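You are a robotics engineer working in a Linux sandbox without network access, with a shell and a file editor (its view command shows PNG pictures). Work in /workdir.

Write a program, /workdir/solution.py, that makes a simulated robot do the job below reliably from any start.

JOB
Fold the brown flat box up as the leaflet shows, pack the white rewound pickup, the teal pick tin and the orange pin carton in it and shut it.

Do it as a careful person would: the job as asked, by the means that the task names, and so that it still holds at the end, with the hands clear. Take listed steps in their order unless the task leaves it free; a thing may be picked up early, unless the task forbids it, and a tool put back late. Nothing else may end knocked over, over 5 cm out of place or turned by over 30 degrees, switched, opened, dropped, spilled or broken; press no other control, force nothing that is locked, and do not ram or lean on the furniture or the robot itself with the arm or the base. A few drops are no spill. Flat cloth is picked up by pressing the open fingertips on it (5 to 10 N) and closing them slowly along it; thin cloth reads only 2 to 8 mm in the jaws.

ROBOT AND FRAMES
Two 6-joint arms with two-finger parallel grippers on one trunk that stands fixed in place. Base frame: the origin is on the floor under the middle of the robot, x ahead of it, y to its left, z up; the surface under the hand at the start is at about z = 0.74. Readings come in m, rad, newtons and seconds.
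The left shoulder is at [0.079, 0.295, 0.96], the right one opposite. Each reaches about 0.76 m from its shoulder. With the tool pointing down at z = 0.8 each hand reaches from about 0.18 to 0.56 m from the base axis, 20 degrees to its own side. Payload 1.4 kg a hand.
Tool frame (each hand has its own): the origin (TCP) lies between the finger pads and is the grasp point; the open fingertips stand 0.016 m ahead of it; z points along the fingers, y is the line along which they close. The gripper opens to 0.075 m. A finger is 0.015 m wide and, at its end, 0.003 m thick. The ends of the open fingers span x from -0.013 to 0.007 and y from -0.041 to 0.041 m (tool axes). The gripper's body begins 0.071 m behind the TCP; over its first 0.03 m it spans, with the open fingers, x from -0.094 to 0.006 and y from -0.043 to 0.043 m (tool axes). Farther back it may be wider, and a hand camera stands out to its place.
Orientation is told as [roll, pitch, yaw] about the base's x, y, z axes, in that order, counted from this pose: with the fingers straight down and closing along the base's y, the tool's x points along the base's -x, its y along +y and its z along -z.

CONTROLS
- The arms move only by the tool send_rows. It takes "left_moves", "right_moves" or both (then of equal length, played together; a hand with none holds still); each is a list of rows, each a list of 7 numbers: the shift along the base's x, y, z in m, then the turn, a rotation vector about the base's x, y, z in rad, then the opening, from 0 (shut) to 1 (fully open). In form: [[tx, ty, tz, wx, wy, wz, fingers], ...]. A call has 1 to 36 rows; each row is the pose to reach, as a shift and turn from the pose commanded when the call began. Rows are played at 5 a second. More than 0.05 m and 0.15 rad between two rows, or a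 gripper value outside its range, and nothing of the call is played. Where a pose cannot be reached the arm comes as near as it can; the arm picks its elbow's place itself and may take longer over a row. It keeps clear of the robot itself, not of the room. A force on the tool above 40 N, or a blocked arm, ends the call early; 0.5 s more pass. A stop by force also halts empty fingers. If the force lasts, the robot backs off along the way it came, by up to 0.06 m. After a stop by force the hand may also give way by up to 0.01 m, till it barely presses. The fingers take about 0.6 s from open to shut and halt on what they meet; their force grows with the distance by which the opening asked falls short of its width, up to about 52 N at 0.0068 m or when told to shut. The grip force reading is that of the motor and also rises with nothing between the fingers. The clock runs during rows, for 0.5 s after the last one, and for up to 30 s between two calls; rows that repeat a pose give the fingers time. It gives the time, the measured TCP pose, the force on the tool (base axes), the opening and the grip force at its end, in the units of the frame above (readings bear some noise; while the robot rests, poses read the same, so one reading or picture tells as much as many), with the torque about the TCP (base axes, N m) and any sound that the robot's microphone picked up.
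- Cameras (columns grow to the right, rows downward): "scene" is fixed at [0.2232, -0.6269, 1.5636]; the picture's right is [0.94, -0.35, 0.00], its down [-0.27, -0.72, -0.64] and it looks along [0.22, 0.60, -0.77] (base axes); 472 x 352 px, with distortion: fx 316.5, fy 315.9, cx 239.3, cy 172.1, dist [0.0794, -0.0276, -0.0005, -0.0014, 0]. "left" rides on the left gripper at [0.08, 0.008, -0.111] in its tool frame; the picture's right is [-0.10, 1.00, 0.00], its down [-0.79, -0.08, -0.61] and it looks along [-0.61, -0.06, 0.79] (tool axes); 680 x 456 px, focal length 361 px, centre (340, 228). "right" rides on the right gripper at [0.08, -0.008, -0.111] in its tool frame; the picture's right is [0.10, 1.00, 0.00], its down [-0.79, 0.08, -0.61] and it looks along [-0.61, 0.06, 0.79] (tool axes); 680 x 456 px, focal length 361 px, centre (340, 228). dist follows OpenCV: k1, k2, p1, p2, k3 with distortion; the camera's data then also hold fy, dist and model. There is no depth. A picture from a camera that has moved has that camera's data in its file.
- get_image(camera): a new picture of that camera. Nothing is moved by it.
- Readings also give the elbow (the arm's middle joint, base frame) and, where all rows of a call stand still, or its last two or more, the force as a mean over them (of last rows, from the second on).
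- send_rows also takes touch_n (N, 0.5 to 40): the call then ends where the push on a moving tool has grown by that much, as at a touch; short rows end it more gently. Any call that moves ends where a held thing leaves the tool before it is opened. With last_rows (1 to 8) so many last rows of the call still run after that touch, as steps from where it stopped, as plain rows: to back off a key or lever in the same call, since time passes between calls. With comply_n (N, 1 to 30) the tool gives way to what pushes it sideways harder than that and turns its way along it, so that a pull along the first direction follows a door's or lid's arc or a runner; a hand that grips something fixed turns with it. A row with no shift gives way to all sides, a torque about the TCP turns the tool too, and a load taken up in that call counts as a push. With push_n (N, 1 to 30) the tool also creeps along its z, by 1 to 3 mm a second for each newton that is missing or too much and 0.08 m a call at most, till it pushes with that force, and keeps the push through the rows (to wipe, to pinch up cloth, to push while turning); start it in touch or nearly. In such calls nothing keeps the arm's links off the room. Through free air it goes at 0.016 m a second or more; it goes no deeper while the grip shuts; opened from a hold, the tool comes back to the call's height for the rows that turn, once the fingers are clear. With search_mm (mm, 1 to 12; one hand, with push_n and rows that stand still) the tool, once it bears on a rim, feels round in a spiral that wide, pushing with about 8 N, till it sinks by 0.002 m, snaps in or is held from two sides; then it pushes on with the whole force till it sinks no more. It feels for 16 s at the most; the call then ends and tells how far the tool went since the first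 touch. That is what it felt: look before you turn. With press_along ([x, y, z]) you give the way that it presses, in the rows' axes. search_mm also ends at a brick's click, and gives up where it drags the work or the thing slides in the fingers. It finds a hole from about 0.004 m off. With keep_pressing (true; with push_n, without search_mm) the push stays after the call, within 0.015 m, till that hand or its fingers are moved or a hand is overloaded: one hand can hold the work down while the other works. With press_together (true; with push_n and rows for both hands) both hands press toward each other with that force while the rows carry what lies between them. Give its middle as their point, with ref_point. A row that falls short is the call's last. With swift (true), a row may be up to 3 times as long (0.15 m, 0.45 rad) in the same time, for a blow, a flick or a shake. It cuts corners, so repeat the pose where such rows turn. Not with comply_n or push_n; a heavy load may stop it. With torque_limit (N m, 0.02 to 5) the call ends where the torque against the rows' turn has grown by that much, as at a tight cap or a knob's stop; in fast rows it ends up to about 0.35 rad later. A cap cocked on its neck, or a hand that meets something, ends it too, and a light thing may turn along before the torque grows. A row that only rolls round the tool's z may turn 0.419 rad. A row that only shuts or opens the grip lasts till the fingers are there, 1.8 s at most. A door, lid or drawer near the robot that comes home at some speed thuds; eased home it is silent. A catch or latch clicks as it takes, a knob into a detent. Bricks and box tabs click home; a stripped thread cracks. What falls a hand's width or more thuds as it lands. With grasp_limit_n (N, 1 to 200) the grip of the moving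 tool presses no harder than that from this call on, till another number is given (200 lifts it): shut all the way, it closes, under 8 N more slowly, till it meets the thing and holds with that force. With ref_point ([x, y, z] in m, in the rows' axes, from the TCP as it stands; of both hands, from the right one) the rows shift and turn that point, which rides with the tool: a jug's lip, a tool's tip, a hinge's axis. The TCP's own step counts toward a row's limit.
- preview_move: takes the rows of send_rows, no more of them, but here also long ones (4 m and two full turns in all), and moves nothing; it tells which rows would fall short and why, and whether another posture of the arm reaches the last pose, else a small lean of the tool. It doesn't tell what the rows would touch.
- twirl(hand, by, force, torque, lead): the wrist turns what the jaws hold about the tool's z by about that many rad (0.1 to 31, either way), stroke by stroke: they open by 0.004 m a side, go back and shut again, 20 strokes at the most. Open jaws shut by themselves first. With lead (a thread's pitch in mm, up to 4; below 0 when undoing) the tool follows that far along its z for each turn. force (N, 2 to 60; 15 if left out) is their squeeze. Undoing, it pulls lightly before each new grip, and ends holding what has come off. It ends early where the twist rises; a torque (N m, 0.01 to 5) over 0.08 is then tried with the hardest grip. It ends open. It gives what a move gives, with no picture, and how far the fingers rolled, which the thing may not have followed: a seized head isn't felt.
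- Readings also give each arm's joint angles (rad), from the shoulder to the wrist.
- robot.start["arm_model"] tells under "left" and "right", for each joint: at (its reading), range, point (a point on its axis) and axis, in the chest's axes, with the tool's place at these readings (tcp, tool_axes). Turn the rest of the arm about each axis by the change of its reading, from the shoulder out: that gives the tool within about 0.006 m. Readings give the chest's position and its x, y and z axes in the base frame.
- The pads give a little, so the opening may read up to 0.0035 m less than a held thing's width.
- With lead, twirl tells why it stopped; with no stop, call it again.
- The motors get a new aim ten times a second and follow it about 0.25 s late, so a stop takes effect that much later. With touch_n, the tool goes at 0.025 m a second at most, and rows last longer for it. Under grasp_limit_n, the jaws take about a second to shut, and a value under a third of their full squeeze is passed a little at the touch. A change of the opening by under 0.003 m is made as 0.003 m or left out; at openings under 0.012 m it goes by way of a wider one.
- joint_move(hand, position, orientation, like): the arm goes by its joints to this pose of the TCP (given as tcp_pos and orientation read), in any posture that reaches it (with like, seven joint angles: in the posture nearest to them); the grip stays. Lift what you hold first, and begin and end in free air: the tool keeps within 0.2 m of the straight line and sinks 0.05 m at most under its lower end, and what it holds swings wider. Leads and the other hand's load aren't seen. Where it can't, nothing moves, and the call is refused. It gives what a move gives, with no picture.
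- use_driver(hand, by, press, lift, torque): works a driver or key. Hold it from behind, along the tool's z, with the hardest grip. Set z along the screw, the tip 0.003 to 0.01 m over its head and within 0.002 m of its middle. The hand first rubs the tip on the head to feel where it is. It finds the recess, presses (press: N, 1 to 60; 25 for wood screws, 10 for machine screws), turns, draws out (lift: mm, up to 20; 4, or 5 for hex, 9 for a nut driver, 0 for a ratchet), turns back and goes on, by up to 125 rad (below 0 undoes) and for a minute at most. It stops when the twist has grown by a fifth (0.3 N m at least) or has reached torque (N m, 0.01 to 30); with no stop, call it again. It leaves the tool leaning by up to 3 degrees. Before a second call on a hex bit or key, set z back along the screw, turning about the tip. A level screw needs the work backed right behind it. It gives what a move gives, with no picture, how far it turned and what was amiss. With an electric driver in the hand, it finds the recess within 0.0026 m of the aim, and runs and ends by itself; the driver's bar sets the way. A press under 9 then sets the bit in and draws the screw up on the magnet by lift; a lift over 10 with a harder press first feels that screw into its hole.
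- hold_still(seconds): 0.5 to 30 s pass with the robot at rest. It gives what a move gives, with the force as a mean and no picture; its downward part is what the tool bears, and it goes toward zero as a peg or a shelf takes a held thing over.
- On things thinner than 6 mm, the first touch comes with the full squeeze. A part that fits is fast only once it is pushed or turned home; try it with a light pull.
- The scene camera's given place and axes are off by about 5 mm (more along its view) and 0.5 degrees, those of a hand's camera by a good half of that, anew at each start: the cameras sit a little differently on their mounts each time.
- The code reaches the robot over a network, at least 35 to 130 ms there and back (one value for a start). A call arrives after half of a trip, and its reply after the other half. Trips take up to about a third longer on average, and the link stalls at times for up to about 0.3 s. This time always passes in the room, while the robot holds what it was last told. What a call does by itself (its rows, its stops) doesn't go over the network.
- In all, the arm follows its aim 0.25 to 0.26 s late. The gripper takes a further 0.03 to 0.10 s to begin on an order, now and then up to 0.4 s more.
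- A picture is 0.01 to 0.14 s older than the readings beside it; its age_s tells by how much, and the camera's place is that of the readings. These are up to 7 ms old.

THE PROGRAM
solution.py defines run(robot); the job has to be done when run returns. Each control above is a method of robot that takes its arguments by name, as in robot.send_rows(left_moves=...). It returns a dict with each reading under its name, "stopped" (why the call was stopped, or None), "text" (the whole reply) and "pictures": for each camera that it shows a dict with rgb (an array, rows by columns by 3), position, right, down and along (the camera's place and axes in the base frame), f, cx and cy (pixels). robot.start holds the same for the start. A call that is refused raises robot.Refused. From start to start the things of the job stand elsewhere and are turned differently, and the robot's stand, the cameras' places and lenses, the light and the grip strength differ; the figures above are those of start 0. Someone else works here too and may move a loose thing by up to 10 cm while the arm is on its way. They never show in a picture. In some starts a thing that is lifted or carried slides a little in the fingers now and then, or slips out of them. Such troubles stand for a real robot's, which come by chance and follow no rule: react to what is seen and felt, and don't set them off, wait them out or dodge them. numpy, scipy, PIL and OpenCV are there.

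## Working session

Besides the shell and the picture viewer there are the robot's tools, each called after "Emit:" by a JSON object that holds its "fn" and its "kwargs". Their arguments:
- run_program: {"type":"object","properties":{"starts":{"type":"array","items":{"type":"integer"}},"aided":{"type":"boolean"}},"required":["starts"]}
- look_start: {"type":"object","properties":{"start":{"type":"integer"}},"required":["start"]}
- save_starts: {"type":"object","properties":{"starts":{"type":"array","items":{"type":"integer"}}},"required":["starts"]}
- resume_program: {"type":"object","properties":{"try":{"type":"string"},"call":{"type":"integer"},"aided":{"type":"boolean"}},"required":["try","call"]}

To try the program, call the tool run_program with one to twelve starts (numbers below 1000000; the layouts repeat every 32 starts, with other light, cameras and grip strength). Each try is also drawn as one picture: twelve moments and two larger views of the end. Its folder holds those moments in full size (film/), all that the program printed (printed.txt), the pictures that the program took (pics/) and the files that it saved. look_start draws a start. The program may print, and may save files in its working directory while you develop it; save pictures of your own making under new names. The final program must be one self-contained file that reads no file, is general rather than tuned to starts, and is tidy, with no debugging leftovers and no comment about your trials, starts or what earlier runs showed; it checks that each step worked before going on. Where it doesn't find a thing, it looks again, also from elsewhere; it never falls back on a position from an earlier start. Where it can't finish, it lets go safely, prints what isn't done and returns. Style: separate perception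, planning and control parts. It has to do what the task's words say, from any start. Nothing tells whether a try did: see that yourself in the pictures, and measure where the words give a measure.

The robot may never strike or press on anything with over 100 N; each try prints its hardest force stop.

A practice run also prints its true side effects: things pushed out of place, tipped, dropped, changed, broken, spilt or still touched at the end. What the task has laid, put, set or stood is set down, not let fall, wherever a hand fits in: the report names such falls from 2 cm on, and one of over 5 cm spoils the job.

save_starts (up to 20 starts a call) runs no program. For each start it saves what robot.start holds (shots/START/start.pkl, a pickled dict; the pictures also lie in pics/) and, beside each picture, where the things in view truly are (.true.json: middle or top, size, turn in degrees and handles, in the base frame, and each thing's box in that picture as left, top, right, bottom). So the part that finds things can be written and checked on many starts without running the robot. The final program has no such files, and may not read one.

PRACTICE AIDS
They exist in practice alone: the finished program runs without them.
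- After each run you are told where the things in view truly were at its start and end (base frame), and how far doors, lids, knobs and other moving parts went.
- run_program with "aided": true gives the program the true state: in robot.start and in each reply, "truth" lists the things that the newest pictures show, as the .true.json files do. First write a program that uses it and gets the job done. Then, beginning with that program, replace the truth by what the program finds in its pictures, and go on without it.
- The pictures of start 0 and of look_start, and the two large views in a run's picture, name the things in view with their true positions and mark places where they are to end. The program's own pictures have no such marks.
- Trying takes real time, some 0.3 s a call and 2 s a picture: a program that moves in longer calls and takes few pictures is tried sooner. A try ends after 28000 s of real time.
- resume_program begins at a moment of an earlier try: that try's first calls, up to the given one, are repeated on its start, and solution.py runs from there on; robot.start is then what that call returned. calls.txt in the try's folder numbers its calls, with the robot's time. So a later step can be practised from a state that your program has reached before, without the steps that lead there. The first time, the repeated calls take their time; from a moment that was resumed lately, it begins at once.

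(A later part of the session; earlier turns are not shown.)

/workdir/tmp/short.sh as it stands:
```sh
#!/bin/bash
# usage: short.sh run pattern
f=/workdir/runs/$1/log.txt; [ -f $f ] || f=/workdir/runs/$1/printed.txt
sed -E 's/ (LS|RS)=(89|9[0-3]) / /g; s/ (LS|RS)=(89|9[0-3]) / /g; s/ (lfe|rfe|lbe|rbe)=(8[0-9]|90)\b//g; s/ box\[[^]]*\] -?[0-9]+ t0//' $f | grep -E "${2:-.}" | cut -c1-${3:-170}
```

```bash
cd /workdir; sed -n 300,580p dev/p3_job.py
```

```text
    def __init__(self, site, hand):
        self.site, self.side = site, SIDE_OF[hand]

    def by_wing(self, angle, width, lift=0.0, out=0.0):
        """The jaws across a standing wing, which pivots in them while it is carried round the back wall's foot."""
        c, s = cos_sin(angle)
        return backed_off(self.site.way(folded("lid", (self.side * 88, 165, 17), back=angle), 0, (-self.side * 8, 0),
                                        (0, -lift * s, lift * c), width, tilt=20 + 0.4 * angle), out)

    def by_flap(self, back, lid, flap, width, out=0.0):
        """The jaws on the flap's faces, coming in aslant from the hand's side."""
        tip = folded("flap", (self.side * 42, 211, 1.5), back=back, lid=lid, flap=flap)
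        return backed_off(self.site.way(tip, self.side * 90, (self.side * 40, 0), width=width,
                                        tilt=back + lid + flap - 90), out)

    def rear_finger(self, tip, tilt, width, effort=(0.0, 0.0, 0.0)):
        return self.site.way((self.side * 12, *tip[1:]), self.side * 90, (self.side * 22, 0), effort, width,
                             -self.side * width / 2, tilt)

    def pushed_over(self, back, lid, flap, push=0.0, gap=0.0):
        """The rear finger behind the lid, with the flap between the open jaws."""
        slope = back + lid
        tilt = np.interp(slope, [45, 80, 115, 148], [22, 10, 10, -8])
        ridge, end = (folded(name, (0, y, 0), back=back, lid=lid, flap=flap) for name, y in (("lid", 202.6), ("flap", 238.2)))
        behind = np.array([0, *cos_sin(tilt)])
        tip = ridge - np.interp(slope, [100, 145], [16, 42]) * np.array([0, *cos_sin(max(slope, 90 + tilt))])
        tip += (max((end - tip) @ behind, 0.0) + gap) * behind
        c, s = cos_sin(slope)
        bite = np.interp(slope, [50, 80], [2.0, 0.0]) * (gap == 0)
        return self.rear_finger(tip, tilt, 75, np.array([0, -push * s, push * c]) - bite * behind)

    def pushed_back(self, back, lid, flap, push=0.0, gap=0.0):
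        """The shut fingers in front of the lid: on the flap's end while that overhangs, then at its foot."""
        foot, end = (folded(name, (0, y, 3), back=back, lid=lid, flap=flap) for name, y in (("lid", 190), ("flap", 238.2)))
        ahead, (c, s) = -np.array([0, *cos_sin(18)]), cos_sin(back + lid)
        _, y, z = foot + (max((end - foot) @ ahead, 0.0) + gap) * ahead
        return self.site.way((self.side * 30, y, z), self.side * 90, (self.side * 22, 0), (0, push * s, -push * c), tilt=32)

    def touched(self, arm):
        """The lid's angle and the spot on it, judged by the rear fingertip that rests there."""
        _, y, z = self.site.tip_of(arm, -self.side * arm.width / MM / 2) - folded("lid", (0, 99.8, 1.5), back=UPRIGHT)
        radius = np.hypot(y, z)
        return np.arctan2(z, y) / DEG + 1.5 / radius / DEG - UPRIGHT, 99.8 + radius

    def pressed(self, spot, lid, tilt, width, effort=(0.0, 0.0)):
        """The rear fingertip on a spot of the lid."""
        return self.rear_finger(folded("lid", (0, spot, 0), back=UPRIGHT, lid=lid), tilt, width, (0, *effort))

    def tucking(self, spot, lid, flap, inward):
        """The rear fingertip holds the lid down while the front one pushes the flap toward the inside."""
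        _, behind, above = (folded("flap", (0, 230.6, 0), back=UPRIGHT, lid=lid, flap=flap)
                            - folded("lid", (0, spot, 0), back=UPRIGHT, lid=lid))
        return self.pressed(spot, lid, -np.arctan2(above, -behind) / DEG, np.hypot(behind, above), (inward, -1.5))

    def lag(self, arm):
        """How far the hand is short of its aim toward the inside."""
        return (inverse(self.site.box)[:3, :3] @ (apply(arm.aim, TIP) - apply(arm.tool, TIP)))[1] / MM


def key_ways(step, site, hand):
    """The waypoints that bound what the working hand does in a step."""
    if step in Flap.KINDS:
        flap = Flap(site, hand, step)
        return [flap.sliding(11, -4), flap.sliding(0, 0, flap.PRESS, 5), flap.way(-flap.depth - 10, 4, 28),
                flap.on_face(130), flap.on_face(flap.peak, 14)]
    if step == "front ear":
        return ([ear_way(site, hand, "front first", angle) for angle in (-54, 10, 72)]
                + [ear_way(site, hand, "front second", angle) for angle in (2, 50, 90, 148)])
    if step == "back ear":
        return [ear_way(site, hand, "back", angle) for angle in (-50, 0, 60, 100, 143)]
    front, lid = Front(site, hand), Lid(site, hand)
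    if step == "catch":
        return [front.sliding(11, -4), front.sliding(11, 60), front.sliding(0, 0, front.PRESS, 3),
                front.caught(14, 0), front.caught(45, 0), front.caught(86, 0)]
    if step == "roll":
        return [front.pushed_up(33), front.pushed_up(60), front.rolled(50, 0), front.astride(20, 0, 20)]
    if step == "back":
        return [lid.by_wing(0, 34), lid.by_wing(50, 0), lid.by_wing(102, 0), lid.by_flap(44, 0, 66, 54, 70),
                lid.by_flap(44, 0, 46, 54), lid.by_flap(34, 0, 120, 0)]
    if step == "shut":
        return [lid.pushed_over(41, 0, 68, gap=14), lid.pushed_over(90, 12, 68), lid.pushed_over(90, 56, 68),
                lid.tucking(165, 76, 118, 0), lid.pressed(165, 90, -7, 62)]
    return [carrying_way(site, hand, 22, 0)]


def holding_ways(step, site, hand):
    return [clamp_way(site, hand, 16, 0)] if step == "back" else [Hold(site, hand, step).down()]


class Role:
    """What one hand has to reach in a step, and the extra leans with which the step still works."""

    LEANS = {  # step: leans outward and toward the lid, and how much they bother
        "side": ([(0, lean) for lean in (0, -8, 8, -16, 16, -24, 24, -32)], 0.5),
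        "wing": ([(0, lean) for lean in (0, -7, 8, -13, 16)], 0.7),
        "front ear": ([(0, 0), (0, -7), (0, 7), (7, 0), (0, -13), (7, -7)], 2.0),
        "back ear": ([(0, 0), (0, -7), (7, 0), (0, -13), (7, -7), (7, -14)], 2.0),
        "catch": ([(0, lean) for lean in (0, 7, -8, -15)], 1.5),
        "roll": ([(0, 0), (7, 0), (-7, 0)], 1.5),
        "carry": ([(0, lean) for lean in (0, -8, 8, -16, 16, -24, 24, -32)], 0.15),
        "hold": ([(out, lean) for out in (0, 5) for lean in (0, -8, 8, -16, 14, -24)], 0.25),
    }

    def __init__(self, step, hand, holding=False):
        leans, bother = self.LEANS.get("hold" if holding and step not in ("back", "shut") else step, ([(0, 0)], 0))
        self.hand, self.eases = hand, np.array(leans) * (SIDE_OF[hand], 1)
        self.bother = bother * dot(self.eases, self.eases) / 100
        ways = [(holding_ways if holding else key_ways)(step, Site(np.eye(4), ease), hand) for ease in self.eases]
        self.poses = np.array([[way.pose for way in some] + [way.strained() for way in some if way.effort.any()]
                               for some in ways])
        points = np.concatenate([apply(way.pose, hand_points(way.width)) for way in ways[0]])
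        outside = (np.abs(points[:, 0]) > 0.09) | (np.abs(points[:, 1] - 0.04) > 0.14)
        self.points = np.r_[[[0, 0, 0.1]], lowest_of(points[outside & (points[:, 2] < 0.13)], 12 * MM)]

    def costs(self, chains, boxes):
        """For each pose of the box and each lean, how awkward the role is."""
        slack = chains[self.hand].slack(boxes[:, None, None] @ self.poses).min(-1)
        return self.bother + shortfall(slack, 12 * MM)

    def site(self, chains, *boxes):
        return Site(boxes[0], self.eases[self.costs(chains, np.array(boxes)).max(0).argmin()])


def shortfall(margin, wanted):
    return (np.maximum(wanted - margin, 0) / (4 * MM)) ** 2


def lowest_of(points, cell):
    points = points[points[:, 2].argsort()]
    return points[np.unique(np.round(points[:, :2] / cell), axis=0, return_index=True)[1]]


@lru_cache(None)
def roles_of(step, hand):
    """The working hand's role in a step, and the other hand's."""
    return (Role(step, hand),) if step == "carry" else (Role(step, hand), Role(step, OTHER[hand], True))


def box_points(angles, spacing):
    """Points all over the box's panels, in its frame."""
    frames, points = panel_frames({name: angle * DEG for name, angle in angles.items()}), []
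    for name, panel in PANELS.items():
        low, high = panel.outline.min(0) / MM, panel.outline.max(0) / MM
        grid = block((*low, 1.5), (*high, 1.5), spacing)
        middle = panel.outline.mean(0)
        points.append(apply(frames[name], grid[within(middle + 1.001 * (panel.outline - middle), grid)]))
    return np.concatenate(points)


class Layout:
    """What lies round the box, and where the box should lie so that the arms can do the steps to come."""

    ITEM_HEIGHT = 18 * MM
    CARRY_COST = 6.0

    def __init__(self, chains, table, items):
        self.chains, self.table = chains, table
        self.to_fixed = (distance_transform_edt(~table.taken) - distance_transform_edt(table.taken)) * table.CELL
        self.to_items = np.min([np.ones(table.taken.shape)] + [ITEMS[name].distance(apply(inverse(place), table.ground))
                                                              for name, place in items.items()], 0)

    def room(self, frames, points):
        """For each frame, how far its points stay from the items and from all else, which slopes up from its foot."""
        placed = frames[:, :3, :3] @ points.T + frames[:, :3, 3:]
        cells = tuple(np.moveaxis(self.table.cells(placed.swapaxes(1, 2)), -1, 0))
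        over = placed[:, 2] - TABLE_Z - self.ITEM_HEIGHT
        return np.minimum(self.to_fixed[cells] + np.maximum(over, 0) / 2, np.maximum(self.to_items[cells], over)).min(1)

    def step_costs(self, boxes, steps, hand):
        return sum(role.costs(self.chains, boxes).min(1) + shortfall(self.room(boxes, role.points), 8 * MM)
                   for step in steps for role in roles_of(step, hand))

    def better_hand(self, box, *steps):
        return min(HANDS, key=lambda hand: self.step_costs(box[None], steps, hand)[0])

    def lying_costs(self, boxes, outline):
        """The box has to lie clear of other things, with its whole floor on the table."""
        corners = boxes[:, 0] @ np.array([(96.5, -56.6, 0, 1000), (-96.5, -56.6, 0, 1000)]).T * MM
        return shortfall(corners.min(1) - self.table.edge, 2 * MM) + shortfall(self.room(boxes, outline), 13 * MM)

    def stage_costs(self, boxes, stages):
        """Each stage is some steps and the hands of which one is to do them. Later ones count less."""
        costs = [np.min([self.step_costs(boxes, steps, hand) for hand in hands], 0) for steps, hands in stages]
        return costs[0] + 0.5 * sum(np.minimum(cost, 2 * self.CARRY_COST) for cost in costs[1:])

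    def carry_costs(self, box, boxes, hand):
        grip = roles_of("carry", hand)[0]
        way = np.linalg.norm(boxes[:, :2, 3] - box[:2, 3], axis=1) + 0.15 * np.linalg.norm(boxes[:, 0, :2] - box[0, :2], axis=1)
        return np.maximum(grip.costs(self.chains, boxes), grip.costs(self.chains, box[None])).min(1) + way / 0.04

    def best_place(self, box, angles, stages, carriers):
        """The pose to take the box to and the hand that does it, or None if it lies well enough."""
        outline = lowest_of(box_points(angles, 10), 16 * MM)
        staying = (self.lying_costs(box[None], outline) + self.stage_costs(box[None], stages))[0]
        if staying < self.CARRY_COST:
            return None
        best = np.array([0.38, box[1, 3], -90 * DEG])
        for spacing, counts in (((0.02, 0.02, 10 * DEG), (6, 7, 5)), ((0.007, 0.007, 3 * DEG), (2, 2, 2))):
            grid = np.meshgrid(*[np.arange(-count, count + 1) for count in counts])
            places = best + np.stack(grid, -1).reshape(-1, 3) * spacing
            boxes = np.array([on_table(*place) for place in places])
            costs = self.lying_costs(boxes, outline)
            chosen = costs < max(25, np.sort(costs)[20])
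            places, boxes = places[chosen], boxes[chosen]
            carrying = np.array([self.carry_costs(box, boxes, hand) for hand in carriers])
            costs = costs[chosen] + self.stage_costs(boxes, stages) + carrying.min(0) + self.CARRY_COST
            best = places[costs.argmin()]
        return (on_table(*best), carriers[carrying[:, costs.argmin()].argmin()]) if costs.min() < staying else None


class Packing:
    """How a hand takes an item from where it lies to its own place in the box."""

    PLACES = {"carton": (-12, 5), "tin": (46, 4), "pickup": (-56, 6)}
    TIP_HEIGHT = 4 * MM
    PICK_PLAY, PUT_PLAY = 26 * MM, 8 * MM

    def __init__(self, layout, box, angles, name, packed):
        self.layout, self.box, self.name, self.item = layout, box, name, ITEMS[name]
        walls = box_points(angles, 3)
        others = [apply(place, ITEMS[other].surface()) for other, place in packed.items()]
        self.obstacles = cKDTree(np.concatenate([apply(box, walls[walls[:, 2] > 2 * CARD])] + others))
        self.slot = box @ pose((*np.array(self.PLACES[name]) * MM, CARD), turn(90 * DEG * Z))

    def grasps(self):
        """The ways to hold the item: how awkward each is, the opening, and the tool's poses that are alike."""
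        round_item = self.item.length == self.item.width
        for across, width in [(0, self.item.width)] + [(90, self.item.length)] * (self.name == "carton"):
            for lean, cant in product((0, 10, 18, 26, 35, -10), (0, -7, 7)):
                tool = hand_pose(self.TIP_HEIGHT * Z, 0.0, (-lean * DEG, cant * DEG))
                turns = np.arange(across, 360, 20 if round_item else 180) * DEG
                yield ((lean / 20) ** 2 + (cant / 4) ** 2 + across / 90, width * MM,
                       np.array([pose(rotation=turn(angle * Z)) @ tool for angle in turns]))

    def clearance(self, tools, points):
        placed = (tools[:, :3, :3] @ points.T + tools[:, :3, 3:]).swapaxes(1, 2)
        gaps = self.obstacles.query(placed, distance_upper_bound=20 * MM)[0].min(1) - CARD / 2
        return np.minimum(gaps, self.layout.room(tools, points))

    def pose_costs(self, hand, tools, width, wanted):
        chain = self.layout.chains[hand]
        costs = shortfall(np.minimum(chain.slack(tools), chain.slack(pose(60 * MM * Z) @ tools)), 12 * MM)
        reached = costs < 10
        points = hand_points(width)
        costs[reached] += 3 * shortfall(np.minimum(*(self.clearance(pose(height * MM * Z) @ tools[reached], points)
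                                                     for height in (0, 45))), wanted)
        rest = ready_way(self.box, hand).pose[:3, 0]
        return np.where(reached, costs + 0.5 * (1 - tools[:, :3, 0] @ rest), np.inf)

    def route(self, hand, pick, put, width):
        """The lowest way from pick to put that is clear, or None."""
        side = SIDE_OF[hand]
        beside = apply(self.box, np.array([side * 175, -10, 0]) * MM)
        load = apply(inverse(put) @ self.slot, self.item.surface())
        points = np.r_[hand_points(width), load]
        for (low, high), turned in product(((28, 58), (60, 60), (125, 125)), (0.5, 0.0, 1.0)):
            via = blend(pick, put, turned)
            via[:3, 3] += beside + (self.TIP_HEIGHT + high * MM) * Z - apply(via, TIP)
            poses = [pose(low * MM * Z) @ pick, via, pose((high * MM - CARD) * Z) @ put]
            tools = np.array([blend(a, b, share) for a, b in zip(poses, poses[1:]) for share in np.linspace(0, 1, 10)])
            if self.layout.chains[hand].slack(tools).min() > 0 and self.clearance(tools, points).min() > 6 * MM:
                return poses
        return None

    def plan(self, place):
        """The hand, the opening, the tool's poses at both ends and the route between them."""
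        options = []
        for hand, (bother, width, tools) in product(HANDS, self.grasps()):
            picks, puts = place @ tools, self.slot @ tools
            pick_costs = self.pose_costs(hand, picks, min(width + self.PICK_PLAY, OPENING), 8 * MM)
            if np.isfinite(pick_costs).any():
                put_costs = self.pose_costs(hand, puts, width + self.PUT_PLAY, 7 * MM)
                options += [(bother + pick_costs[i] + put_costs[k], hand, width, picks[i], puts[k])
                            for i in pick_costs.argsort()[:2] for k in put_costs.argsort()[:2]]
        for cost, hand, width, pick, put in sorted(options, key=lambda option: option[0])[:25]:
            route = self.route(hand, pick, put, width) if cost < 40 else None
            if route:
                self.cost = cost  # DEV
                return hand, width, pick, put, route
        raise GiveUp(f"no hand can take the {self.name} from where it lies")
```

```bash
cd /workdir; cat dev/p2_ctl.py; cat dev/h.py; cat tmp/sol_full.py
```

```text
from p1_vis import *  # DEV
# ============================================================================
# Control
# ============================================================================

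OPENING = 75 * MM
TIP = np.array([1.5, 0, 16]) * MM
LET_GO, OUT_OF_REACH = "left the tool", "out of reach"


class GiveUp(Exception):
    """The job can't go on."""


class Setback(Exception):
    """A step went wrong in a way that may be put right."""


class Arm:
    """One arm: what it was told, what it reads, and how its true pose differs from that."""

    FLEX = np.array([0.0, 0.0007, 0.0042, 0.017, 0.008, 0.0])
    STIFFNESS = np.array([300.0, 200.0, 200.0, 17.0, 13.3, 11.5])
    FRICTION = np.array([1.0, 1.0, 0.8, 0.07, 0.03, 0.05])

    def __init__(self, start, hand):
        self.hand = hand
        self.chain = Chain(start, hand)
        self.offsets = np.zeros(6)
        self.mount = np.zeros(6)
        self.grip = min(1.0, start[hand + "_width"] / OPENING)
        self.update(start)
        self.told = self.read
        self.aim, self.effort = self.read, np.zeros(3)
        self.adrift = False

    def update(self, reply):
        orientation = Rotation.from_euler("xyz", reply[self.hand + "_orientation"]).as_matrix()
        self.read = pose(reply[self.hand + "_tcp_pos"], orientation @ TOOL_DOWN)
        self.joints = self.chain.solve(self.read, np.array(reply[self.hand + "_joint angles"])[Chain.JOINTS])[0]
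        self.width = reply[self.hand + "_width"]
        self.force = np.array(reply[self.hand + "_force"])

    def bend(self, joints, offsets=None):
        """By how much the true joint angles exceed the read ones."""
        tool, points, axes = self.chain.links(joints)
        centres = np.array([(points[1] + points[2]) / 2, 0.375 * points[2] + 0.625 * points[3],
                            apply(tool, [-0.04, 0, -0.13])])
        weights = np.array([(14, 16, 12), (14, 16, 12), (0, 16, 12), (0, 0, 12), (0, 0, 12), (0, 0, 12)])
        torques = -np.cross(axes, weights @ centres - weights.sum(1)[:, None] * points)[:, 2]
        return (self.offsets if offsets is None else offsets) + self.FLEX * torques

    def true_tool(self, joints, offsets=None):
        return self.chain.forward(joints + self.bend(joints, offsets))

    def true_camera(self, shot, offsets=None, mount=None):
        on_tool = inverse(self.chain.forward(shot.joints)) @ shot.told
        return nudged(self.true_tool(shot.joints, offsets) @ on_tool, self.mount if mount is None else mount)

    @property
    def tool(self):
        """Where the tool truly is."""
        return self.true_tool(self.joints)

    @property
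    def way(self):
        """The waypoint that it was last given."""
        return Way(self.aim, self.grip * OPENING, self.effort)

    def rest_here(self, adrift=False):
        self.told, self.aim, self.effort, self.adrift = self.read, self.tool, np.zeros(3), adrift

    def levers(self, joints):
        """The torque in each joint for a force at the fingertips."""
        tool, points, axes = self.chain.links(joints)
        return np.cross(axes, apply(tool, TIP) - points)

    @property
    def push(self):
        """The force with which the fingertips push, judged by how far the joints trail their aims."""
        torques = (self.chain.solve(self.told, self.joints)[0] - self.joints) * self.STIFFNESS
        return np.linalg.lstsq(self.levers(self.joints) / self.FRICTION[:, None], torques / self.FRICTION, None)[0]

    def order_for(self, goal, effort, joints):
        """The pose to tell so that the tool pushes with an effort at a true pose.

        Also gives the joint angles there, and by how much the arm falls short of it.
        """
        bend = self.bend(joints)
        true, miss = self.chain.solve(goal, joints + bend)
        joints = true - self.bend(true - bend)
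        told = joints + self.levers(joints) @ effort / self.STIFFNESS
        return self.chain.forward(told), joints, miss + max(0.0, -self.chain.margin(told)) * 0.2


class Rig:
    """The two arms and the cameras."""

    def __init__(self, robot):
        self.robot = robot
        self.arms = {hand: Arm(robot.start, hand) for hand in HANDS}
        self.reply = robot.start
        self.heard = []

    def take(self, reply):
        self.reply = reply
        for arm in self.arms.values():
            arm.update(reply)
        self.heard += [line for line in reply["text"].splitlines() if "sound" in line or "click" in line]

    @property
    def clicks(self):
        return "".join(self.heard).count("click")

    def shot_of(self, camera, picture):
        if camera not in self.arms:
            return Shot(picture)
        shot = Shot(picture, camera, self.arms[camera].joints)
        shot.camera = self.arms[camera].true_camera(shot)
        shot.hide_gripper(self.arms[camera].read, self.arms[camera].width)
        return shot

    def look(self, camera):
        return self.shot_of(camera, self.robot.get_image(camera=camera)["pictures"][camera])

    def wait(self, seconds=0.5):
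        self.take(self.robot.hold_still(seconds=seconds))

    def move(self, step=0.03, swing=0.12, rest=0, grip=None, retries=3, strict=True, **paths):
        """Takes the hands through lists of waypoints, in step with each other, with a limit on the grip (N).

        Card that slides out of the jaws stops a call too; the move then goes on, up to so many retries.
        Any other stop, or a pose out of reach, is a setback if the move is strict.
        """
        now = {hand: self.arms[hand].way for hand in paths}
        pushing = {hand: [arm.way] for hand, arm in self.arms.items() if arm.effort.any()}
        rows = {hand: [] for hand in paths}
        for index in range(max(map(len, paths.values()))):
            goals = {hand: path[index].after(now[hand]) if index < len(path) else now[hand]
                     for hand, path in paths.items()}
            count = max(now[hand].rows_to(goals[hand], step, swing) for hand in paths)
            for hand in paths:
                rows[hand] += [now[hand].toward(goals[hand], k / count) for k in range(1, count + 1)]
            now = goals
        rows = {hand: ways + ways[-1:] * rest for hand, ways in rows.items()}
        orders = {hand: self.orders(hand, ways, strict) for hand, ways in rows.items()}
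        for first in range(0, len(next(iter(orders.values()))), 36):
            stopped, row = self.send({hand: order[first:first + 36] for hand, order in orders.items()}, grip)
            if stopped and LET_GO in stopped and retries:
                print("   resumed", first + row)  # DEV
                left_over = {hand: ways[first + row:] for hand, ways in rows.items()}
                return self.move(step, swing, 0, grip, retries - 1, strict, **{**pushing, **left_over})
            if stopped and strict:
                raise Setback(stopped)
            if stopped:
                return

    def orders(self, hand, ways, strict):
        arm, joints, result = self.arms[hand], self.arms[hand].joints, []
        for way in ways:
            order, joints, miss = arm.order_for(way.pose, way.effort, joints)
            if miss > 0.004 and strict:
                raise Setback(f"the {hand} hand is {OUT_OF_REACH} at {np.round(way.pose[:3, 3], 3)}")
            result.append((order, way))
        return result

    def send(self, orders, grip):
        """Plays rows. Gives why they were cut short, or None, and the last row that was begun."""
        arguments = {"grasp_limit_n": grip} if grip else {}
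        for hand, order in orders.items():
            told = self.arms[hand].told
            arguments[hand + "_moves"] = [[*map(float, goal[:3, 3] - told[:3, 3]),
                                           *map(float, turn_vector(goal[:3, :3] @ told[:3, :3].T)),
                                           float(np.clip(way.width / OPENING, 0, 1))] for goal, way in order]
        self.take(self.robot.send_rows(**arguments))
        short = [line for line in self.reply["text"].splitlines() if OUT_OF_REACH in line]
        stopped = self.reply["stopped"] or "".join(short) or None
        named = re.search(r"row (\d+)", stopped or "")
        for hand, order in orders.items():
            arm = self.arms[hand]
            row = min(int(named[1]), len(order)) - 1 if named else len(order) - 1
            arm.told, way = order[row]
            arm.aim, arm.grip, arm.effort = way.pose, way.width / OPENING, way.effort
        for hand in HANDS if self.reply["stopped"] else orders if short else ():
            self.arms[hand].rest_here(adrift=not self.reply["stopped"])
        return stopped, row

    def settle(self):
        """Gives each arm whose commanded pose is no longer known a new one: the pose that it has."""
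        for hand, arm in self.arms.items():
            if arm.adrift:
                self.take(self.robot.joint_move(hand=hand, position=list(self.reply[hand + "_tcp_pos"]),
                                                orientation=list(self.reply[hand + "_orientation"]),
                                                like=list(self.reply[hand + "_joint angles"])))
                arm.rest_here()


class Way:
    """A waypoint: the tool's true pose, its opening and the force that it pushes with. None keeps a value."""

    def __init__(self, pose=None, width=None, effort=(0.0, 0.0, 0.0)):
        self.pose, self.width, self.effort = pose, width, np.array(effort, float)

    def after(self, last):
        return Way(last.pose if self.pose is None else self.pose, last.width if self.width is None else self.width,
                   self.effort)

    def toward(self, goal, share):
        return Way(blend(self.pose, goal.pose, share), self.width + share * (goal.width - self.width),
                   self.effort + share * (goal.effort - self.effort))

    def strained(self):
        """About the pose that the soft arm has to be told for this."""
        wrist = apply(self.pose, (-0.044, 0, -0.2))
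        swing = np.cross(apply(self.pose, TIP) - wrist, self.effort) / 14
        return pose(self.effort * [1.2, 1.2, 0.6] * MM) @ about(wrist, swing) @ self.pose

    def rows_to(self, goal, step, swing):
        force = np.linalg.norm(goal.effort - self.effort)
        shift = np.linalg.norm(goal.pose[:3, 3] - self.pose[:3, 3])
        angle = np.linalg.norm(turn_vector(goal.pose[:3, :3] @ self.pose[:3, :3].T))
        return int(np.ceil(max(1, shift / step + force / 15, force / 4, angle / swing + force / 8,
                               abs(goal.width - self.width) / (0.35 * OPENING)) - 1e-3))


def hand_pose(tip, yaw=0.0, lean=(0.0, 0.0), finger=0.0):
    """The tool's pose with a fingertip at a point.

    The hand is turned by yaw, and then its top leans over by the vector lean (rad) about that fingertip.
    finger is the tip's place along the closing line.
    """
    rotation = turn(np.cross(Z, [*lean, 0.0])) @ turn(yaw * Z) @ TOOL_DOWN
    return pose(np.asarray(tip) - rotation @ (TIP + finger * Y), rotation)


def calibrate(rig, fits):
    """Fits both arms' joint offsets and camera mounts to views of the blank and of the open fingers.

    Gives the blank's pose and how badly the worst view agrees.
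    """
    mounts = []
    for hand, arm in rig.arms.items():
        shots = [fit.shot for fit in fits if fit.shot.hand == hand]
        mounts.append(MountFit(shots, inverse(arm.chain.forward(shots[0].joints)) @ shots[0].told, OPENING))
    print("mounts", [round(float(m.share), 2) for m in mounts])  # DEV
    guess = fits[0].box
    start = np.array([*guess[:2, 3], yaw_of(guess)])
    spread = np.r_[[0.015, 0.015, 0.03, 0.06, 0.06, 0.06], MountFit.SPREAD]
    slack = np.diag(np.r_[[0.003] * 3, [0.0007] * 3] ** 2)
    weights = [np.linalg.cholesky(np.linalg.inv(np.linalg.inv(fit.information) + slack)).T for fit in fits]

    def split(x):
        return dict(zip(HANDS, x[:24].reshape(2, 12) * spread)), on_table(*(start + 0.02 * x[24:]))

    def residuals(x):
        errors, box = split(x)
        result = [np.r_[error[:6] / spread[:6], 0.7 * mount.weight @ (error[6:] - mount.change)]
                  for error, mount in zip(errors.values(), mounts)]
        for fit, weight in zip(fits, weights):
            error = errors[fit.shot.hand]
            seen = rig.arms[fit.shot.hand].true_camera(fit.shot, error[:6], error[6:]) @ fit.view
            gap = inverse(box) @ seen
            result.append(weight @ np.r_[turn_vector(gap[:3, :3]), gap[:3, 3]])
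        return np.concatenate(result)

    first = np.concatenate([np.r_[np.zeros(6), mount.change] / spread for mount in mounts] + [np.zeros(3)])
    solution = least_squares(residuals, first, loss="soft_l1", f_scale=2.0, max_nfev=20)
    errors, box = split(solution.x)
    for hand, error in errors.items():
        arm = rig.arms[hand]
        arm.offsets, arm.mount = error[:6], error[6:]
        arm.aim = arm.true_tool(arm.chain.solve(arm.told, arm.joints)[0])
    print("misfits", np.abs(solution.fun[24:]).reshape(-1, 6).max(1))  # DEV
    return box, np.abs(solution.fun[24:]).max()


"""experiment harness"""
from p2_ctl import *
import pickle,os,time,sys
np.set_printoptions(precision=1,suppress=True,linewidth=220)
SIGN={'left':1,'right':-1}
class Log:
    def __init__(s,robot): s.r=robot; s.start=robot.start; s.Refused=robot.Refused; s.log=[('start',{},robot.start)]; s.n=0; s.truth={}; s.eat(robot.start)
    def eat(s,o):
        s.fresh={t['name'].replace('brown flat box','').strip():t for t in o.get('truth') or []}; s.truth.update(s.fresh)
    def __getattr__(s,n):
        def f(**k):
            o=getattr(s.r,n)(**k); s.log.append((n,k,o)); s.n+=1; s.eat(o); return o
        return f
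    def save(s): pickle.dump(s.log,open('log.pkl','wb'))
SHORT={'left side':'LS','right side':'RS','left front ear':'lfe','right front ear':'rfe','left back ear':'lbe','right back ear':'rbe','front wall':'FW','wall top':'top','inner wall':'IW','back wall':'BW','lid':'lid','lid flap':'flap','left lid wing':'lw','right lid wing':'rw'}
HIDE=set(); RECS=[]
def ck(rig,name,**extra):
    pickle.dump(dict(n=rig.robot.n,arms=rig.arms,extra=extra),open(f'ck_{name}.pkl','wb')); open('cks.txt','a').write(f'{name} {rig.robot.n}\n')
def restore(robot,run,name):
    d=pickle.load(open(f'/workdir/runs/{run}/ck_{name}.pkl','rb')); rig=Rig.__new__(Rig); rig.robot=robot; rig.arms=d['arms']; rig.heard=[]; rig.reply=robot.start; robot.n=d['n']
    for a in rig.arms.values():
        if not hasattr(a,'effort'): a.effort=np.zeros(3); a.aim=a.true_tool(a.chain.solve(a.told,a.joints)[0])
    return rig,d['extra']
def rep(rig,B,tag='',hands=HANDS):
    f=rig.robot.fresh; s=f'[{rig.robot.n}] {tag}: '+' '.join(f"{v}={f[k]['now']:.0f}" for k,v in SHORT.items() if k in f and abs(f[k]['now'])>.5 and v not in HIDE)
    if '' in f: b=f['']; s+=f" box{(np.array(b['centre'])*1000).round().astype(int).tolist()} {b['yaw']:.0f} t{b['tilt']}"
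    for h in hands:
        a=rig.arms[h]; s+=f" |{h[0]} tip{(apply(inverse(B)@a.tool,TIP)*1000).round(1).tolist()} P{(a.push@B[:3,:3]).round(1).tolist()} w{a.width*1000:.0f}"
    if rig.reply['stopped']: s+=' STOP '+rig.reply['stopped']
    if rig.heard: s+=' '+str(rig.heard); rig.heard=[]
    print(s)
def park(h): return hand_pose((.27,SIGN[h]*.33,.96),-SIGN[h]*.3)
def views(h,c):
    s=SIGN[h]
    return [hand_pose((c[0]-.03,c[1]+s*.10,.89),-s*.9,(0,s*.15)),hand_pose((c[0]-.07,c[1]+s*.03,.92),0),hand_pose((c[0]-.06,c[1]+s*.03,.87),-s*.3,(-.35,0)),hand_pose((c[0]-.04,c[1]-s*.04,.87),s*.7,(0,s*.3))]
def hp(B,tip,yaw=0,lean=(0,0),finger=0):
    """box frame, mm & degrees; yaw 0 = slanted edge toward lid"""
    return B@hand_pose(np.array(tip)*MM,(yaw+90)*DEG,np.array(lean)*DEG,finger*MM)
def W(B,tip,yaw=0,lean=(0,0),f=(0,0,0),w=0,finger=0):
    return Way(hp(B,tip,yaw,lean,finger),None if w is None else w*MM,B[:3,:3]@np.array(f,float))
def main(go):
    def run(robot):
        robot=Log(robot); out=sys.stdout; sys.stdout=open('log.txt','w',buffering=1)
        try: go(robot)
        except (GiveUp,Setback) as e: print('GIVEUP',e)
        finally:
            robot.save(); sys.stdout=out; print(open('log.txt').read().splitlines()[-1][:150])
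    return run
NAMES={'left side':'left side','right side':'right side','left front ear':'left front ear','right front ear':'right front ear','left back ear':'left back ear','right back ear':'right back ear','front':'front wall','top':'wall top','inner':'inner wall','back':'back wall','lid':'lid','flap':'lid flap','left wing':'left lid wing','right wing':'right lid wing'}
def true_angles(robot): return {k:robot.truth[v]['now']*DEG for k,v in NAMES.items() if v in robot.truth}
def refit(rig,h,B,angles,loose,spread=(.02,.02,.04,.005,.005,.002)):
    s=rig.look(h); f=BoxFit(s,B,{k:v*DEG for k,v in angles.items()},np.array(spread),{k:v*DEG for k,v in loose.items()},spans=(20,14,9,6,4,3))
    t=rig.robot.truth['']; Bn=on_table(*f.box[:2,3],yaw_of(f.box))
    print(f'  fit n{f.count} s{f.share:.2f}',(f.box[:3,3]*1000).round(1),round(yaw_of(f.box)/DEG,1),'true',t['centre'],t['yaw'],{k:round(f.angles[k]/DEG) for k in loose})
    return Bn,f
def devjob(robot,run=None,name=None):
    import p4_run
    class J(p4_run.Job):
        def note(s,tag,*hands): rep(s.rig,s.box,f"{s.rig.reply.get('time',0):.0f}s {tag}",hands)
        def ck(s,name): ck(s.rig,name,B=s.box,state={k:v for k,v in s.__dict__.items() if k!='rig'})
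        def record(s,step,loose,doubts,fit):
            r=s.rig.robot; tr={k:round(v/DEG) for k,v in true_angles(r).items()}; t=r.truth.get('')
            RECS.append(dict(i=len(r.log)-1,step=step,box=s.box,angles=dict(s.angles),loose=loose,doubts=doubts,truth=tr,tbox=t and truebox(r),hand=fit.shot.hand,arm=pickle.dumps(s.rig.arms[fit.shot.hand])))
            pickle.dump(RECS,open('recs.pkl','wb'))
            off=(apply(inverse(s.box),fit.box[:3,3])/MM).round(1).tolist()
            print(f'  [{r.n}] fit {step} {fit.shot.hand[0]} n{fit.count} s{fit.share:.2f} d{off} {wrap(yaw_of(fit.box)-yaw_of(s.box))/DEG:.1f}',
                  ' '.join(f"{SHORT[NAMES[k]]}{'?' if k in doubts else ''}={fit.angles[k]/DEG:.0f}/{tr.get(k)}" for k in dict.fromkeys([*doubts,*loose]) if k in doubts or abs(fit.angles[k]/DEG-tr.get(k,0))>5))
    j=J(robot)
    if run:
        j.rig,e=restore(robot,run,name); j.__dict__.update(e.get('state',{})); j.box=e['B']
    return j

def truebox(robot):
    t=robot.truth['']; return on_table(t['centre'][0],t['centre'][1],t['yaw']*DEG)

FRONT_DONE={'left side':90,'right side':90,'left front ear':90,'right front ear':90,'left back ear':84,'right back ear':84,'front':89.5,'top':81,'inner':98}

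def logged_shots(run,ckname='cal'):
    log=pickle.load(open(f'/workdir/runs/{run}/log.pkl','rb')); d=pickle.load(open(f'/workdir/runs/{run}/ck_{ckname}.pkl','rb'))
    rig=Rig.__new__(Rig); rig.arms=d['arms']; rig.heard=[]; out=[]
    for n,k,o in log[1:]:
        if n=='get_image':
            if k['camera']!='scene': out.append(rig.shot_of(k['camera'],o['pictures'][k['camera']]))
        elif 'left_tcp_pos' in o: rig.take(o)
    return rig,out,d['extra']['B']
import sys; sys.path.insert(0,'/workdir/dev')
from h import *
@main
def run(robot):
    j=devjob(robot); j.begin(); j.ck('s0')
    while j.stages: j.next_stage()
    j.finish(); j.note('end')
    print('DONE')
```

```bash
cd /workdir; for k in 32 35 38; do echo "== $k"; tmp/short.sh 078_start$k "carton|pickup|tin|setback|GIVE|picked|put|over" 150 | tail -22; done
```

```text
== 32
items {'pickup': array([561., 320.]), 'tin': array([651., -78.]), 'carton': array([530., -92.])} 0.316
carton: it isn't where it was
[190] 591s setback: lid=1 flap=67 rw=102 |l tip[-260.2, -58.8, 200.0] P[-0.0, -0.2, -0.4] w0 |r tip[185.0, 108.1, 114.9] P[0.2, 0.3, -0.6] w60
carton: it isn't where it was
[207] 614s setback: lid=1 flap=67 rw=102 |l tip[-259.9, -59.1, 199.6] P[0.1, -0.1, 0.2] w0 |r tip[187.7, 106.6, 115.0] P[0.0, -0.2, 0.3] w60
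carton: it isn't where it was
[224] 636s setback: lid=1 flap=67 rw=102 |l tip[-259.6, -60.1, 199.6] P[0.1, 0.2, 0.9] w0 |r tip[187.1, 107.5, 114.3] P[0.1, -0.9, 1.6] w60
GIVEUP the carton can't be packed
== 35
items {'pickup': array([550., 227.]), 'tin': array([ 591., -227.]), 'carton': array([ 390., -254.])} 0.264
carton right [1.1 2.3]
[190] 572s picked: rw=98 |r tip[238.0, 44.7, 3.5] P[-0.1, -0.2, 0.5] w33
[191] 576s over: FW=89 top=82 IW=97 BW=40 |r tip[-14.6, 5.1, 62.7] P[0.1, -0.2, -1.0] w33
[193] 578s put: FW=89 top=82 IW=97 BW=40 |r tip[-12.5, 5.7, 8.4] P[-0.3, -0.2, -3.8] w33
  in box carton [-11.9   5.7] -90.02773029117508 0.8930597589955582
tin right [-2.   0.6]
[206] 605s picked: BW=40 flap=67 lw=101 rw=98 |r tip[180.6, 237.0, 4.3] P[0.0, -0.9, 1.5] w47
[207] 608s over: FW=89 top=82 IW=97 BW=40 rw=98 |r tip[45.3, 4.6, 61.3] P[0.6, -0.5, 1.5] w47
[209] 611s put: FW=89 top=82 IW=97 BW=40 rw=98 |r tip[48.3, 1.4, 8.6] P[-0.9, 0.9, -4.9] w47
  in box tin [50.6  3.5] -142.21127104792717 0.6906906350628047
pickup: it isn't where it was
[219] 629s setback: flap=67 lw=101 |l tip[-263.3, 117.0, 115.7] P[0.6, 1.6, -2.6] w44 |r tip[320.3, -39.3, 200.9] P[0.5, -0.8, -4.7] w0
pickup: it isn't where it was
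[233] 646s setback: flap=67 lw=101 |l tip[-260.2, 116.3, 112.7] P[0.1, -0.6, 1.3] w44 |r tip[321.8, -42.5, 201.0] P[0.3, -0.1, -2.2] w0
pickup: it isn't where it was
[247] 662s setback: flap=67 lw=101 |l tip[-260.0, 116.4, 113.6] P[0.3, -0.0, 0.4] w44 |r tip[321.4, -41.9, 200.4] P[0.4, -0.1, -1.9] w0
GIVEUP the pickup can't be packed
== 38
items {'pickup': array([528., 235.]), 'tin': array([ 511., -251.]), 'carton': array([ 371., -247.])} 0.256
[114] 357s setback: IW=1 |l tip[-30.8, -38.3, 80.1] P[-0.2, -0.0, -0.7] w72 |r tip[31.1, -1.1, -0.1] P[-2.5, 0.7, -15.6] w0
carton right [ 1.2 -0. ]
[206] 612s picked: rw=98 |r tip[207.6, 21.0, 4.0] P[-0.1, -0.0, 0.0] w33
[207] 615s over: FW=89 top=82 IW=97 BW=37 lid=1 |r tip[-12.8, 5.5, 61.7] P[0.2, -0.1, 0.1] w33
[209] 618s put: FW=89 top=82 IW=97 BW=37 lid=1 |r tip[-11.8, 5.3, 6.1] P[0.2, -0.2, -0.6] w33
  in box carton [-10.6   7.6] -90.10023241675835 0.8917919122504239
tin right [-1.6  1.9]
[222] 645s picked: lid=1 flap=69 rw=98 |r tip[196.5, 158.7, 3.8] P[-0.1, 0.1, -0.9] w47
[223] 649s over: FW=89 top=82 IW=97 BW=37 lid=1 rw=98 |r tip[44.7, 4.0, 61.1] P[0.1, -0.4, 0.8] w47
[225] 652s put: FW=89 top=82 IW=97 BW=37 lid=1 rw=98 |r tip[45.8, 3.0, 8.1] P[-0.1, 0.5, -4.4] w47
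  in box tin [46.1  3.5] -161.0362785075384 0.7140979963912973
pickup: it isn't where it was
[235] 668s setback: lw=101 |l tip[-290.5, 100.7, 114.0] P[-0.1, 0.2, -0.3] w44 |r tip[294.0, -50.0, 199.6] P[-0.3, 0.0, 2.0] w0
pickup: it isn't where it was
[246] 682s setback: lw=101 |l tip[-294.3, 94.2, 114.2] P[-0.0, -0.1, 0.0] w44 |r tip[292.4, -50.8, 199.5] P[0.0, 0.2, 1.6] w0
pickup: it isn't where it was
[257] 695s setback: lw=101 |l tip[-295.4, 93.2, 116.4] P[0.1, 1.8, -2.9] w44 |r tip[292.6, -49.5, 199.6] P[0.0, 0.1, 0.6] w0
GIVEUP the pickup can't be packed
```

```bash
cd /workdir; cat dev/mont.py; sed -n 285,429p dev/p1_vis.py; for k in 32 35 38; do ls runs/078_start$k/pics | tail -4; done
```

```text
import cv2,glob,numpy as np,sys
# usage: mont.py out cols scale files...
out,cols,sc=sys.argv[1],int(sys.argv[2]),float(sys.argv[3])
ims=[]
for f in sys.argv[4:]:
    im=cv2.imread(f)
    if 'left' in f.split('/')[-1] or 'right' in f.split('/')[-1]: im=im[::-1,::-1]
    im=cv2.resize(im,(int(680*sc),int(456*sc)),interpolation=cv2.INTER_AREA if sc<1 else cv2.INTER_CUBIC)
    cv2.putText(im,f.split('/')[-1][:-4],(3,14),0,0.5,(0,255,255),1); ims.append(im)
while len(ims)%cols: ims.append(ims[0]*0)
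cv2.imwrite(out,np.vstack([np.hstack(ims[i:i+cols]) for i in range(0,len(ims),cols)]))

def read_box(shot, box, angles, loose, doubts):
    """The best fit of the box near where it was, or failing that within a hand's breadth.

    Loose folds may have moved a little; doubts maps those that may be anywhere to their ranges. All in degrees.
    """
    angles = {name: angle * DEG for name, angle in angles.items()}
    loose = {name: 6 * DEG for name in (*loose, *doubts)}
    spread = np.array([0.015, 0.015, 0.04, 0.006, 0.006, 0.002])
    fit = BoxFit(shot, box, angles, spread, loose)
    if fit.share < 0.8:
        found = search_box([shot], box, angles, 0.13, np.arange(-45, 46, 3))
        fit = max(fit, BoxFit(shot, found, angles, spread, loose), key=BoxFit.merit)
    if not doubts:
        return fit
    angles = dict(fit.angles)
    for name, (low, high) in doubts.items():
        angles[name] = scan_fold(shot, fit.view, angles, name, np.arange(low, high + 1, 2) * DEG)
    return BoxFit(shot, on_table(*fit.box[:2, 3], yaw_of(fit.box)), angles, spread, loose, spans=(9, 6, 4, 3))


class MountFit:
    """How a hand's camera truly sits on its mount, fitted to the outline of the hand's own fingertips."""

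    SPREAD = np.array([0.005, 0.005, 0.005, 0.002, 0.002, 0.004])
    OUTLINE = np.array([(7, 10.7, -24), (7, 6.86, -15), (7, 5.41, -8), (7, 4.03, 0), (7, 2.08, 11), (7, 1.6, 12.15),
                        (7, 0.6, 12.15), (-8.65, 0, 11), (-18.3, 0, 0), (-27.2, 0, -14)]) * MM
    SAMPLES = (9, 7, 8, 11, 0, 4, 0, 11, 14)

    def __init__(self, shots, on_tool, width):
        light = np.mean([shot.light for shot in shots], 0)
        ends = np.array([(a + (b - a) * (k + 0.45) / count, a + (b - a) * (k + 0.55) / count) + width / 2 * Y
                         for a, b, count in zip(self.OUTLINE, self.OUTLINE[1:], self.SAMPLES) for k in range(count)])
        ends = np.r_[ends, ends[:, ::-1] * [1, -1, 1]]

        def pixels(x):
            return shots[0].pixels(apply(inverse(nudged(on_tool, x * self.SPREAD)), ends))

        x = np.zeros(6)
        for span in (14, 10, 6, 3, 2):
            here, along = pixels(x).mean(1), unit(np.diff(pixels(x), axis=1)[:, 0])
            normal = np.c_[-along[:, 1], along[:, 0]]
            steps = np.arange(-span - 3, span + 3.01, 0.5)
            lines = sample(light, here[:, None] + normal[:, None] * steps[:, None])
            rise = (lines[:, 6:] - lines[:, :-6]) * (lines[:, :-6] < 85)
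            found = rise.max(1) > 22
            target = here + normal * steepest(-lines, steps, rise.argmax(1))[:, None]
            solution = least_squares(lambda x: np.r_[softened(dot(pixels(x).mean(1) - target, normal)[found], span), x], x)
            x = solution.x
        self.change, self.weight = x * self.SPREAD, np.linalg.qr(solution.jac)[1] / self.SPREAD
        self.share = np.mean(found & (np.abs(dot(pixels(x).mean(1) - target, normal)) < 0.7))


class Sighting:
    """An item's pose on the table, fitted to the outline of a patch of its colour."""

    DIRECTIONS = np.array([(np.cos(angle), np.sin(angle)) for angle in np.arange(24) * np.pi / 12])

    def __init__(self, shot, item, pixels, level):
        middle = shot.on_level(pixels.mean(0), level + item.coloured[:, 2].mean())
        scale = np.linalg.norm(middle - shot.camera[:3, 3]) / shot.focal[0]
        reach = (pixels @ self.DIRECTIONS.T).max(0) + 0.5

        def placed(x):
            return pose((*(middle[:2] + 0.02 * x[:2]), level), turn(x[2] * Z))

        def residuals(x):
            errors = (shot.project(apply(placed(x), item.coloured)) @ self.DIRECTIONS.T).max(0) - reach
            return errors - np.clip(errors.mean(), -1.5, 1.5)

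        yaw = min(np.arange(0, 180, 15) * DEG, key=lambda yaw: np.sum(residuals(np.array([0, 0, yaw])) ** 2))
        solution = least_squares(residuals, [0, 0, yaw], max_nfev=20)
        self.pose = placed(solution.x)
        self.doubt = (np.sqrt(np.mean(solution.fun ** 2)) + 0.5) * scale


def colour_masks(shot, name):
    """The pixels that surely have an item's colour, and masks that may each hold the whole of it."""
    warmth, green, light = shot.tints()
    if name == "pickup":
        white = (light > 1.42) & (np.abs(warmth) < 0.25) & (np.abs(green) < 0.08)
        return white, [white, white & (light > 1.6)]
    if name == "tin":
        teal = (warmth < -0.3) & (green > 0.17)
        return teal, [teal]
    red = (warmth / 2 - green > 0.33) & (light > 0.3)
    return red & (warmth > 0.9), [red, (warmth > 0.45) | (light > 1.55)]


def sight(shot, name, level=TABLE_Z):
    """Every patch in a hand's picture that looks like an item and is seen whole."""
    sure, masks = colour_masks(shot, name)
    sightings = []
    for mask in masks:
        mask = cv2.morphologyEx(np.uint8(mask), cv2.MORPH_OPEN, np.ones((3, 3), np.uint8))
        mask = cv2.morphologyEx(mask, cv2.MORPH_CLOSE, np.ones((5, 5), np.uint8))
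        for contour in cv2.findContours(mask, cv2.RETR_EXTERNAL, cv2.CHAIN_APPROX_NONE)[0]:
            pixels = contour[:, 0]
            whole = shot.inside(pixels, 3).all() and not shot.hidden[pixels[:, 1], pixels[:, 0]].any()
            if whole and 150 < cv2.contourArea(contour) < 40000:
                patch = cv2.fillPoly(np.zeros_like(mask), [contour], 1) > 0
                if sure[patch].mean() > 0.04:
                    sightings.append(Sighting(shot, ITEMS[name], pixels.astype(float), level))
    return [sighting for sighting in sightings if sighting.doubt < 2.2 * MM]


class Table:
    """Where the table bears more than the blank and the items, and where its near edge runs."""

    CELL = 4 * MM
    CORNER = np.array([0.0, -0.6])

    def __init__(self, shots, box, items):
        xs, ys = np.meshgrid(np.arange(225), np.arange(300), indexing="ij")
        self.ground = ground = np.dstack([np.dstack([xs, ys]) * self.CELL + self.CORNER, np.full(xs.shape, TABLE_Z)])
        bare, seen = np.zeros((2, *xs.shape))
        for shot in shots:
            warmth, green, light = shot.tints()
            mat = (np.abs(warmth) < 0.15) & (np.abs(green) < 0.06) & (light > 0.55) & (light < 1.3)
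            pixels = shot.project(ground)
            shown = sample(np.float32(shot.hidden == 0), pixels) * (apply(inverse(shot.camera), ground)[..., 2] > 0.05)
            bare += shown * sample(np.float32(mat), pixels)
            seen += shown
        blank = np.zeros(xs.shape, np.uint8)
        for panel in PANELS.values():
            cv2.fillPoly(blank, [self.cells(apply(box, np.c_[panel.outline, panel.outline[:, 0] * 0]))[:, ::-1]], 1)
        blank = cv2.dilate(blank, np.ones((5, 5), np.uint8)) > 0
        free = cv2.morphologyEx(np.uint8((bare > 0.45 * seen + 0.1) | blank), cv2.MORPH_OPEN, np.ones((5, 5), np.uint8))
        labels = cv2.connectedComponents(free, connectivity=4)[1]
        free = labels == labels[tuple(self.cells(box[:3, 3]))]
        mat = free & ~blank
        columns = mat.any(0) & (np.abs(ground[0, :, 1] - box[1, 3]) < 0.3)
        self.edge = self.CORNER[0] + np.percentile(mat.argmax(0)[columns], 30) * self.CELL
        rows = mat.any(1) & (np.abs(ground[:, 0, 0] - self.edge - 0.2) < 0.15)
        left_edge = ground[0, -1, 1] - np.median(mat[:, ::-1].argmax(1)[rows]) * self.CELL
        free |= np.abs(ground[..., 1] - left_edge - 0.035) < 0.05
        for name, place in items.items():
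            free |= ITEMS[name].distance(apply(inverse(place), ground)) < 16 * MM
        taken = np.uint8(~free & (ground[..., 0] > self.edge + 0.02))
        self.taken = cv2.morphologyEx(taken, cv2.MORPH_OPEN, np.ones((3, 3), np.uint8)) > 0

    def cells(self, points):
        return np.clip(np.round((points[..., :2] - self.CORNER) / self.CELL), 0, (224, 299)).astype(np.int32)


278_left.json
278_left.png
282_right.json
282_right.png
298_left.json
298_left.png
301_left.json
301_left.png
301_left.json
301_left.png
308_left.json
308_left.png
```

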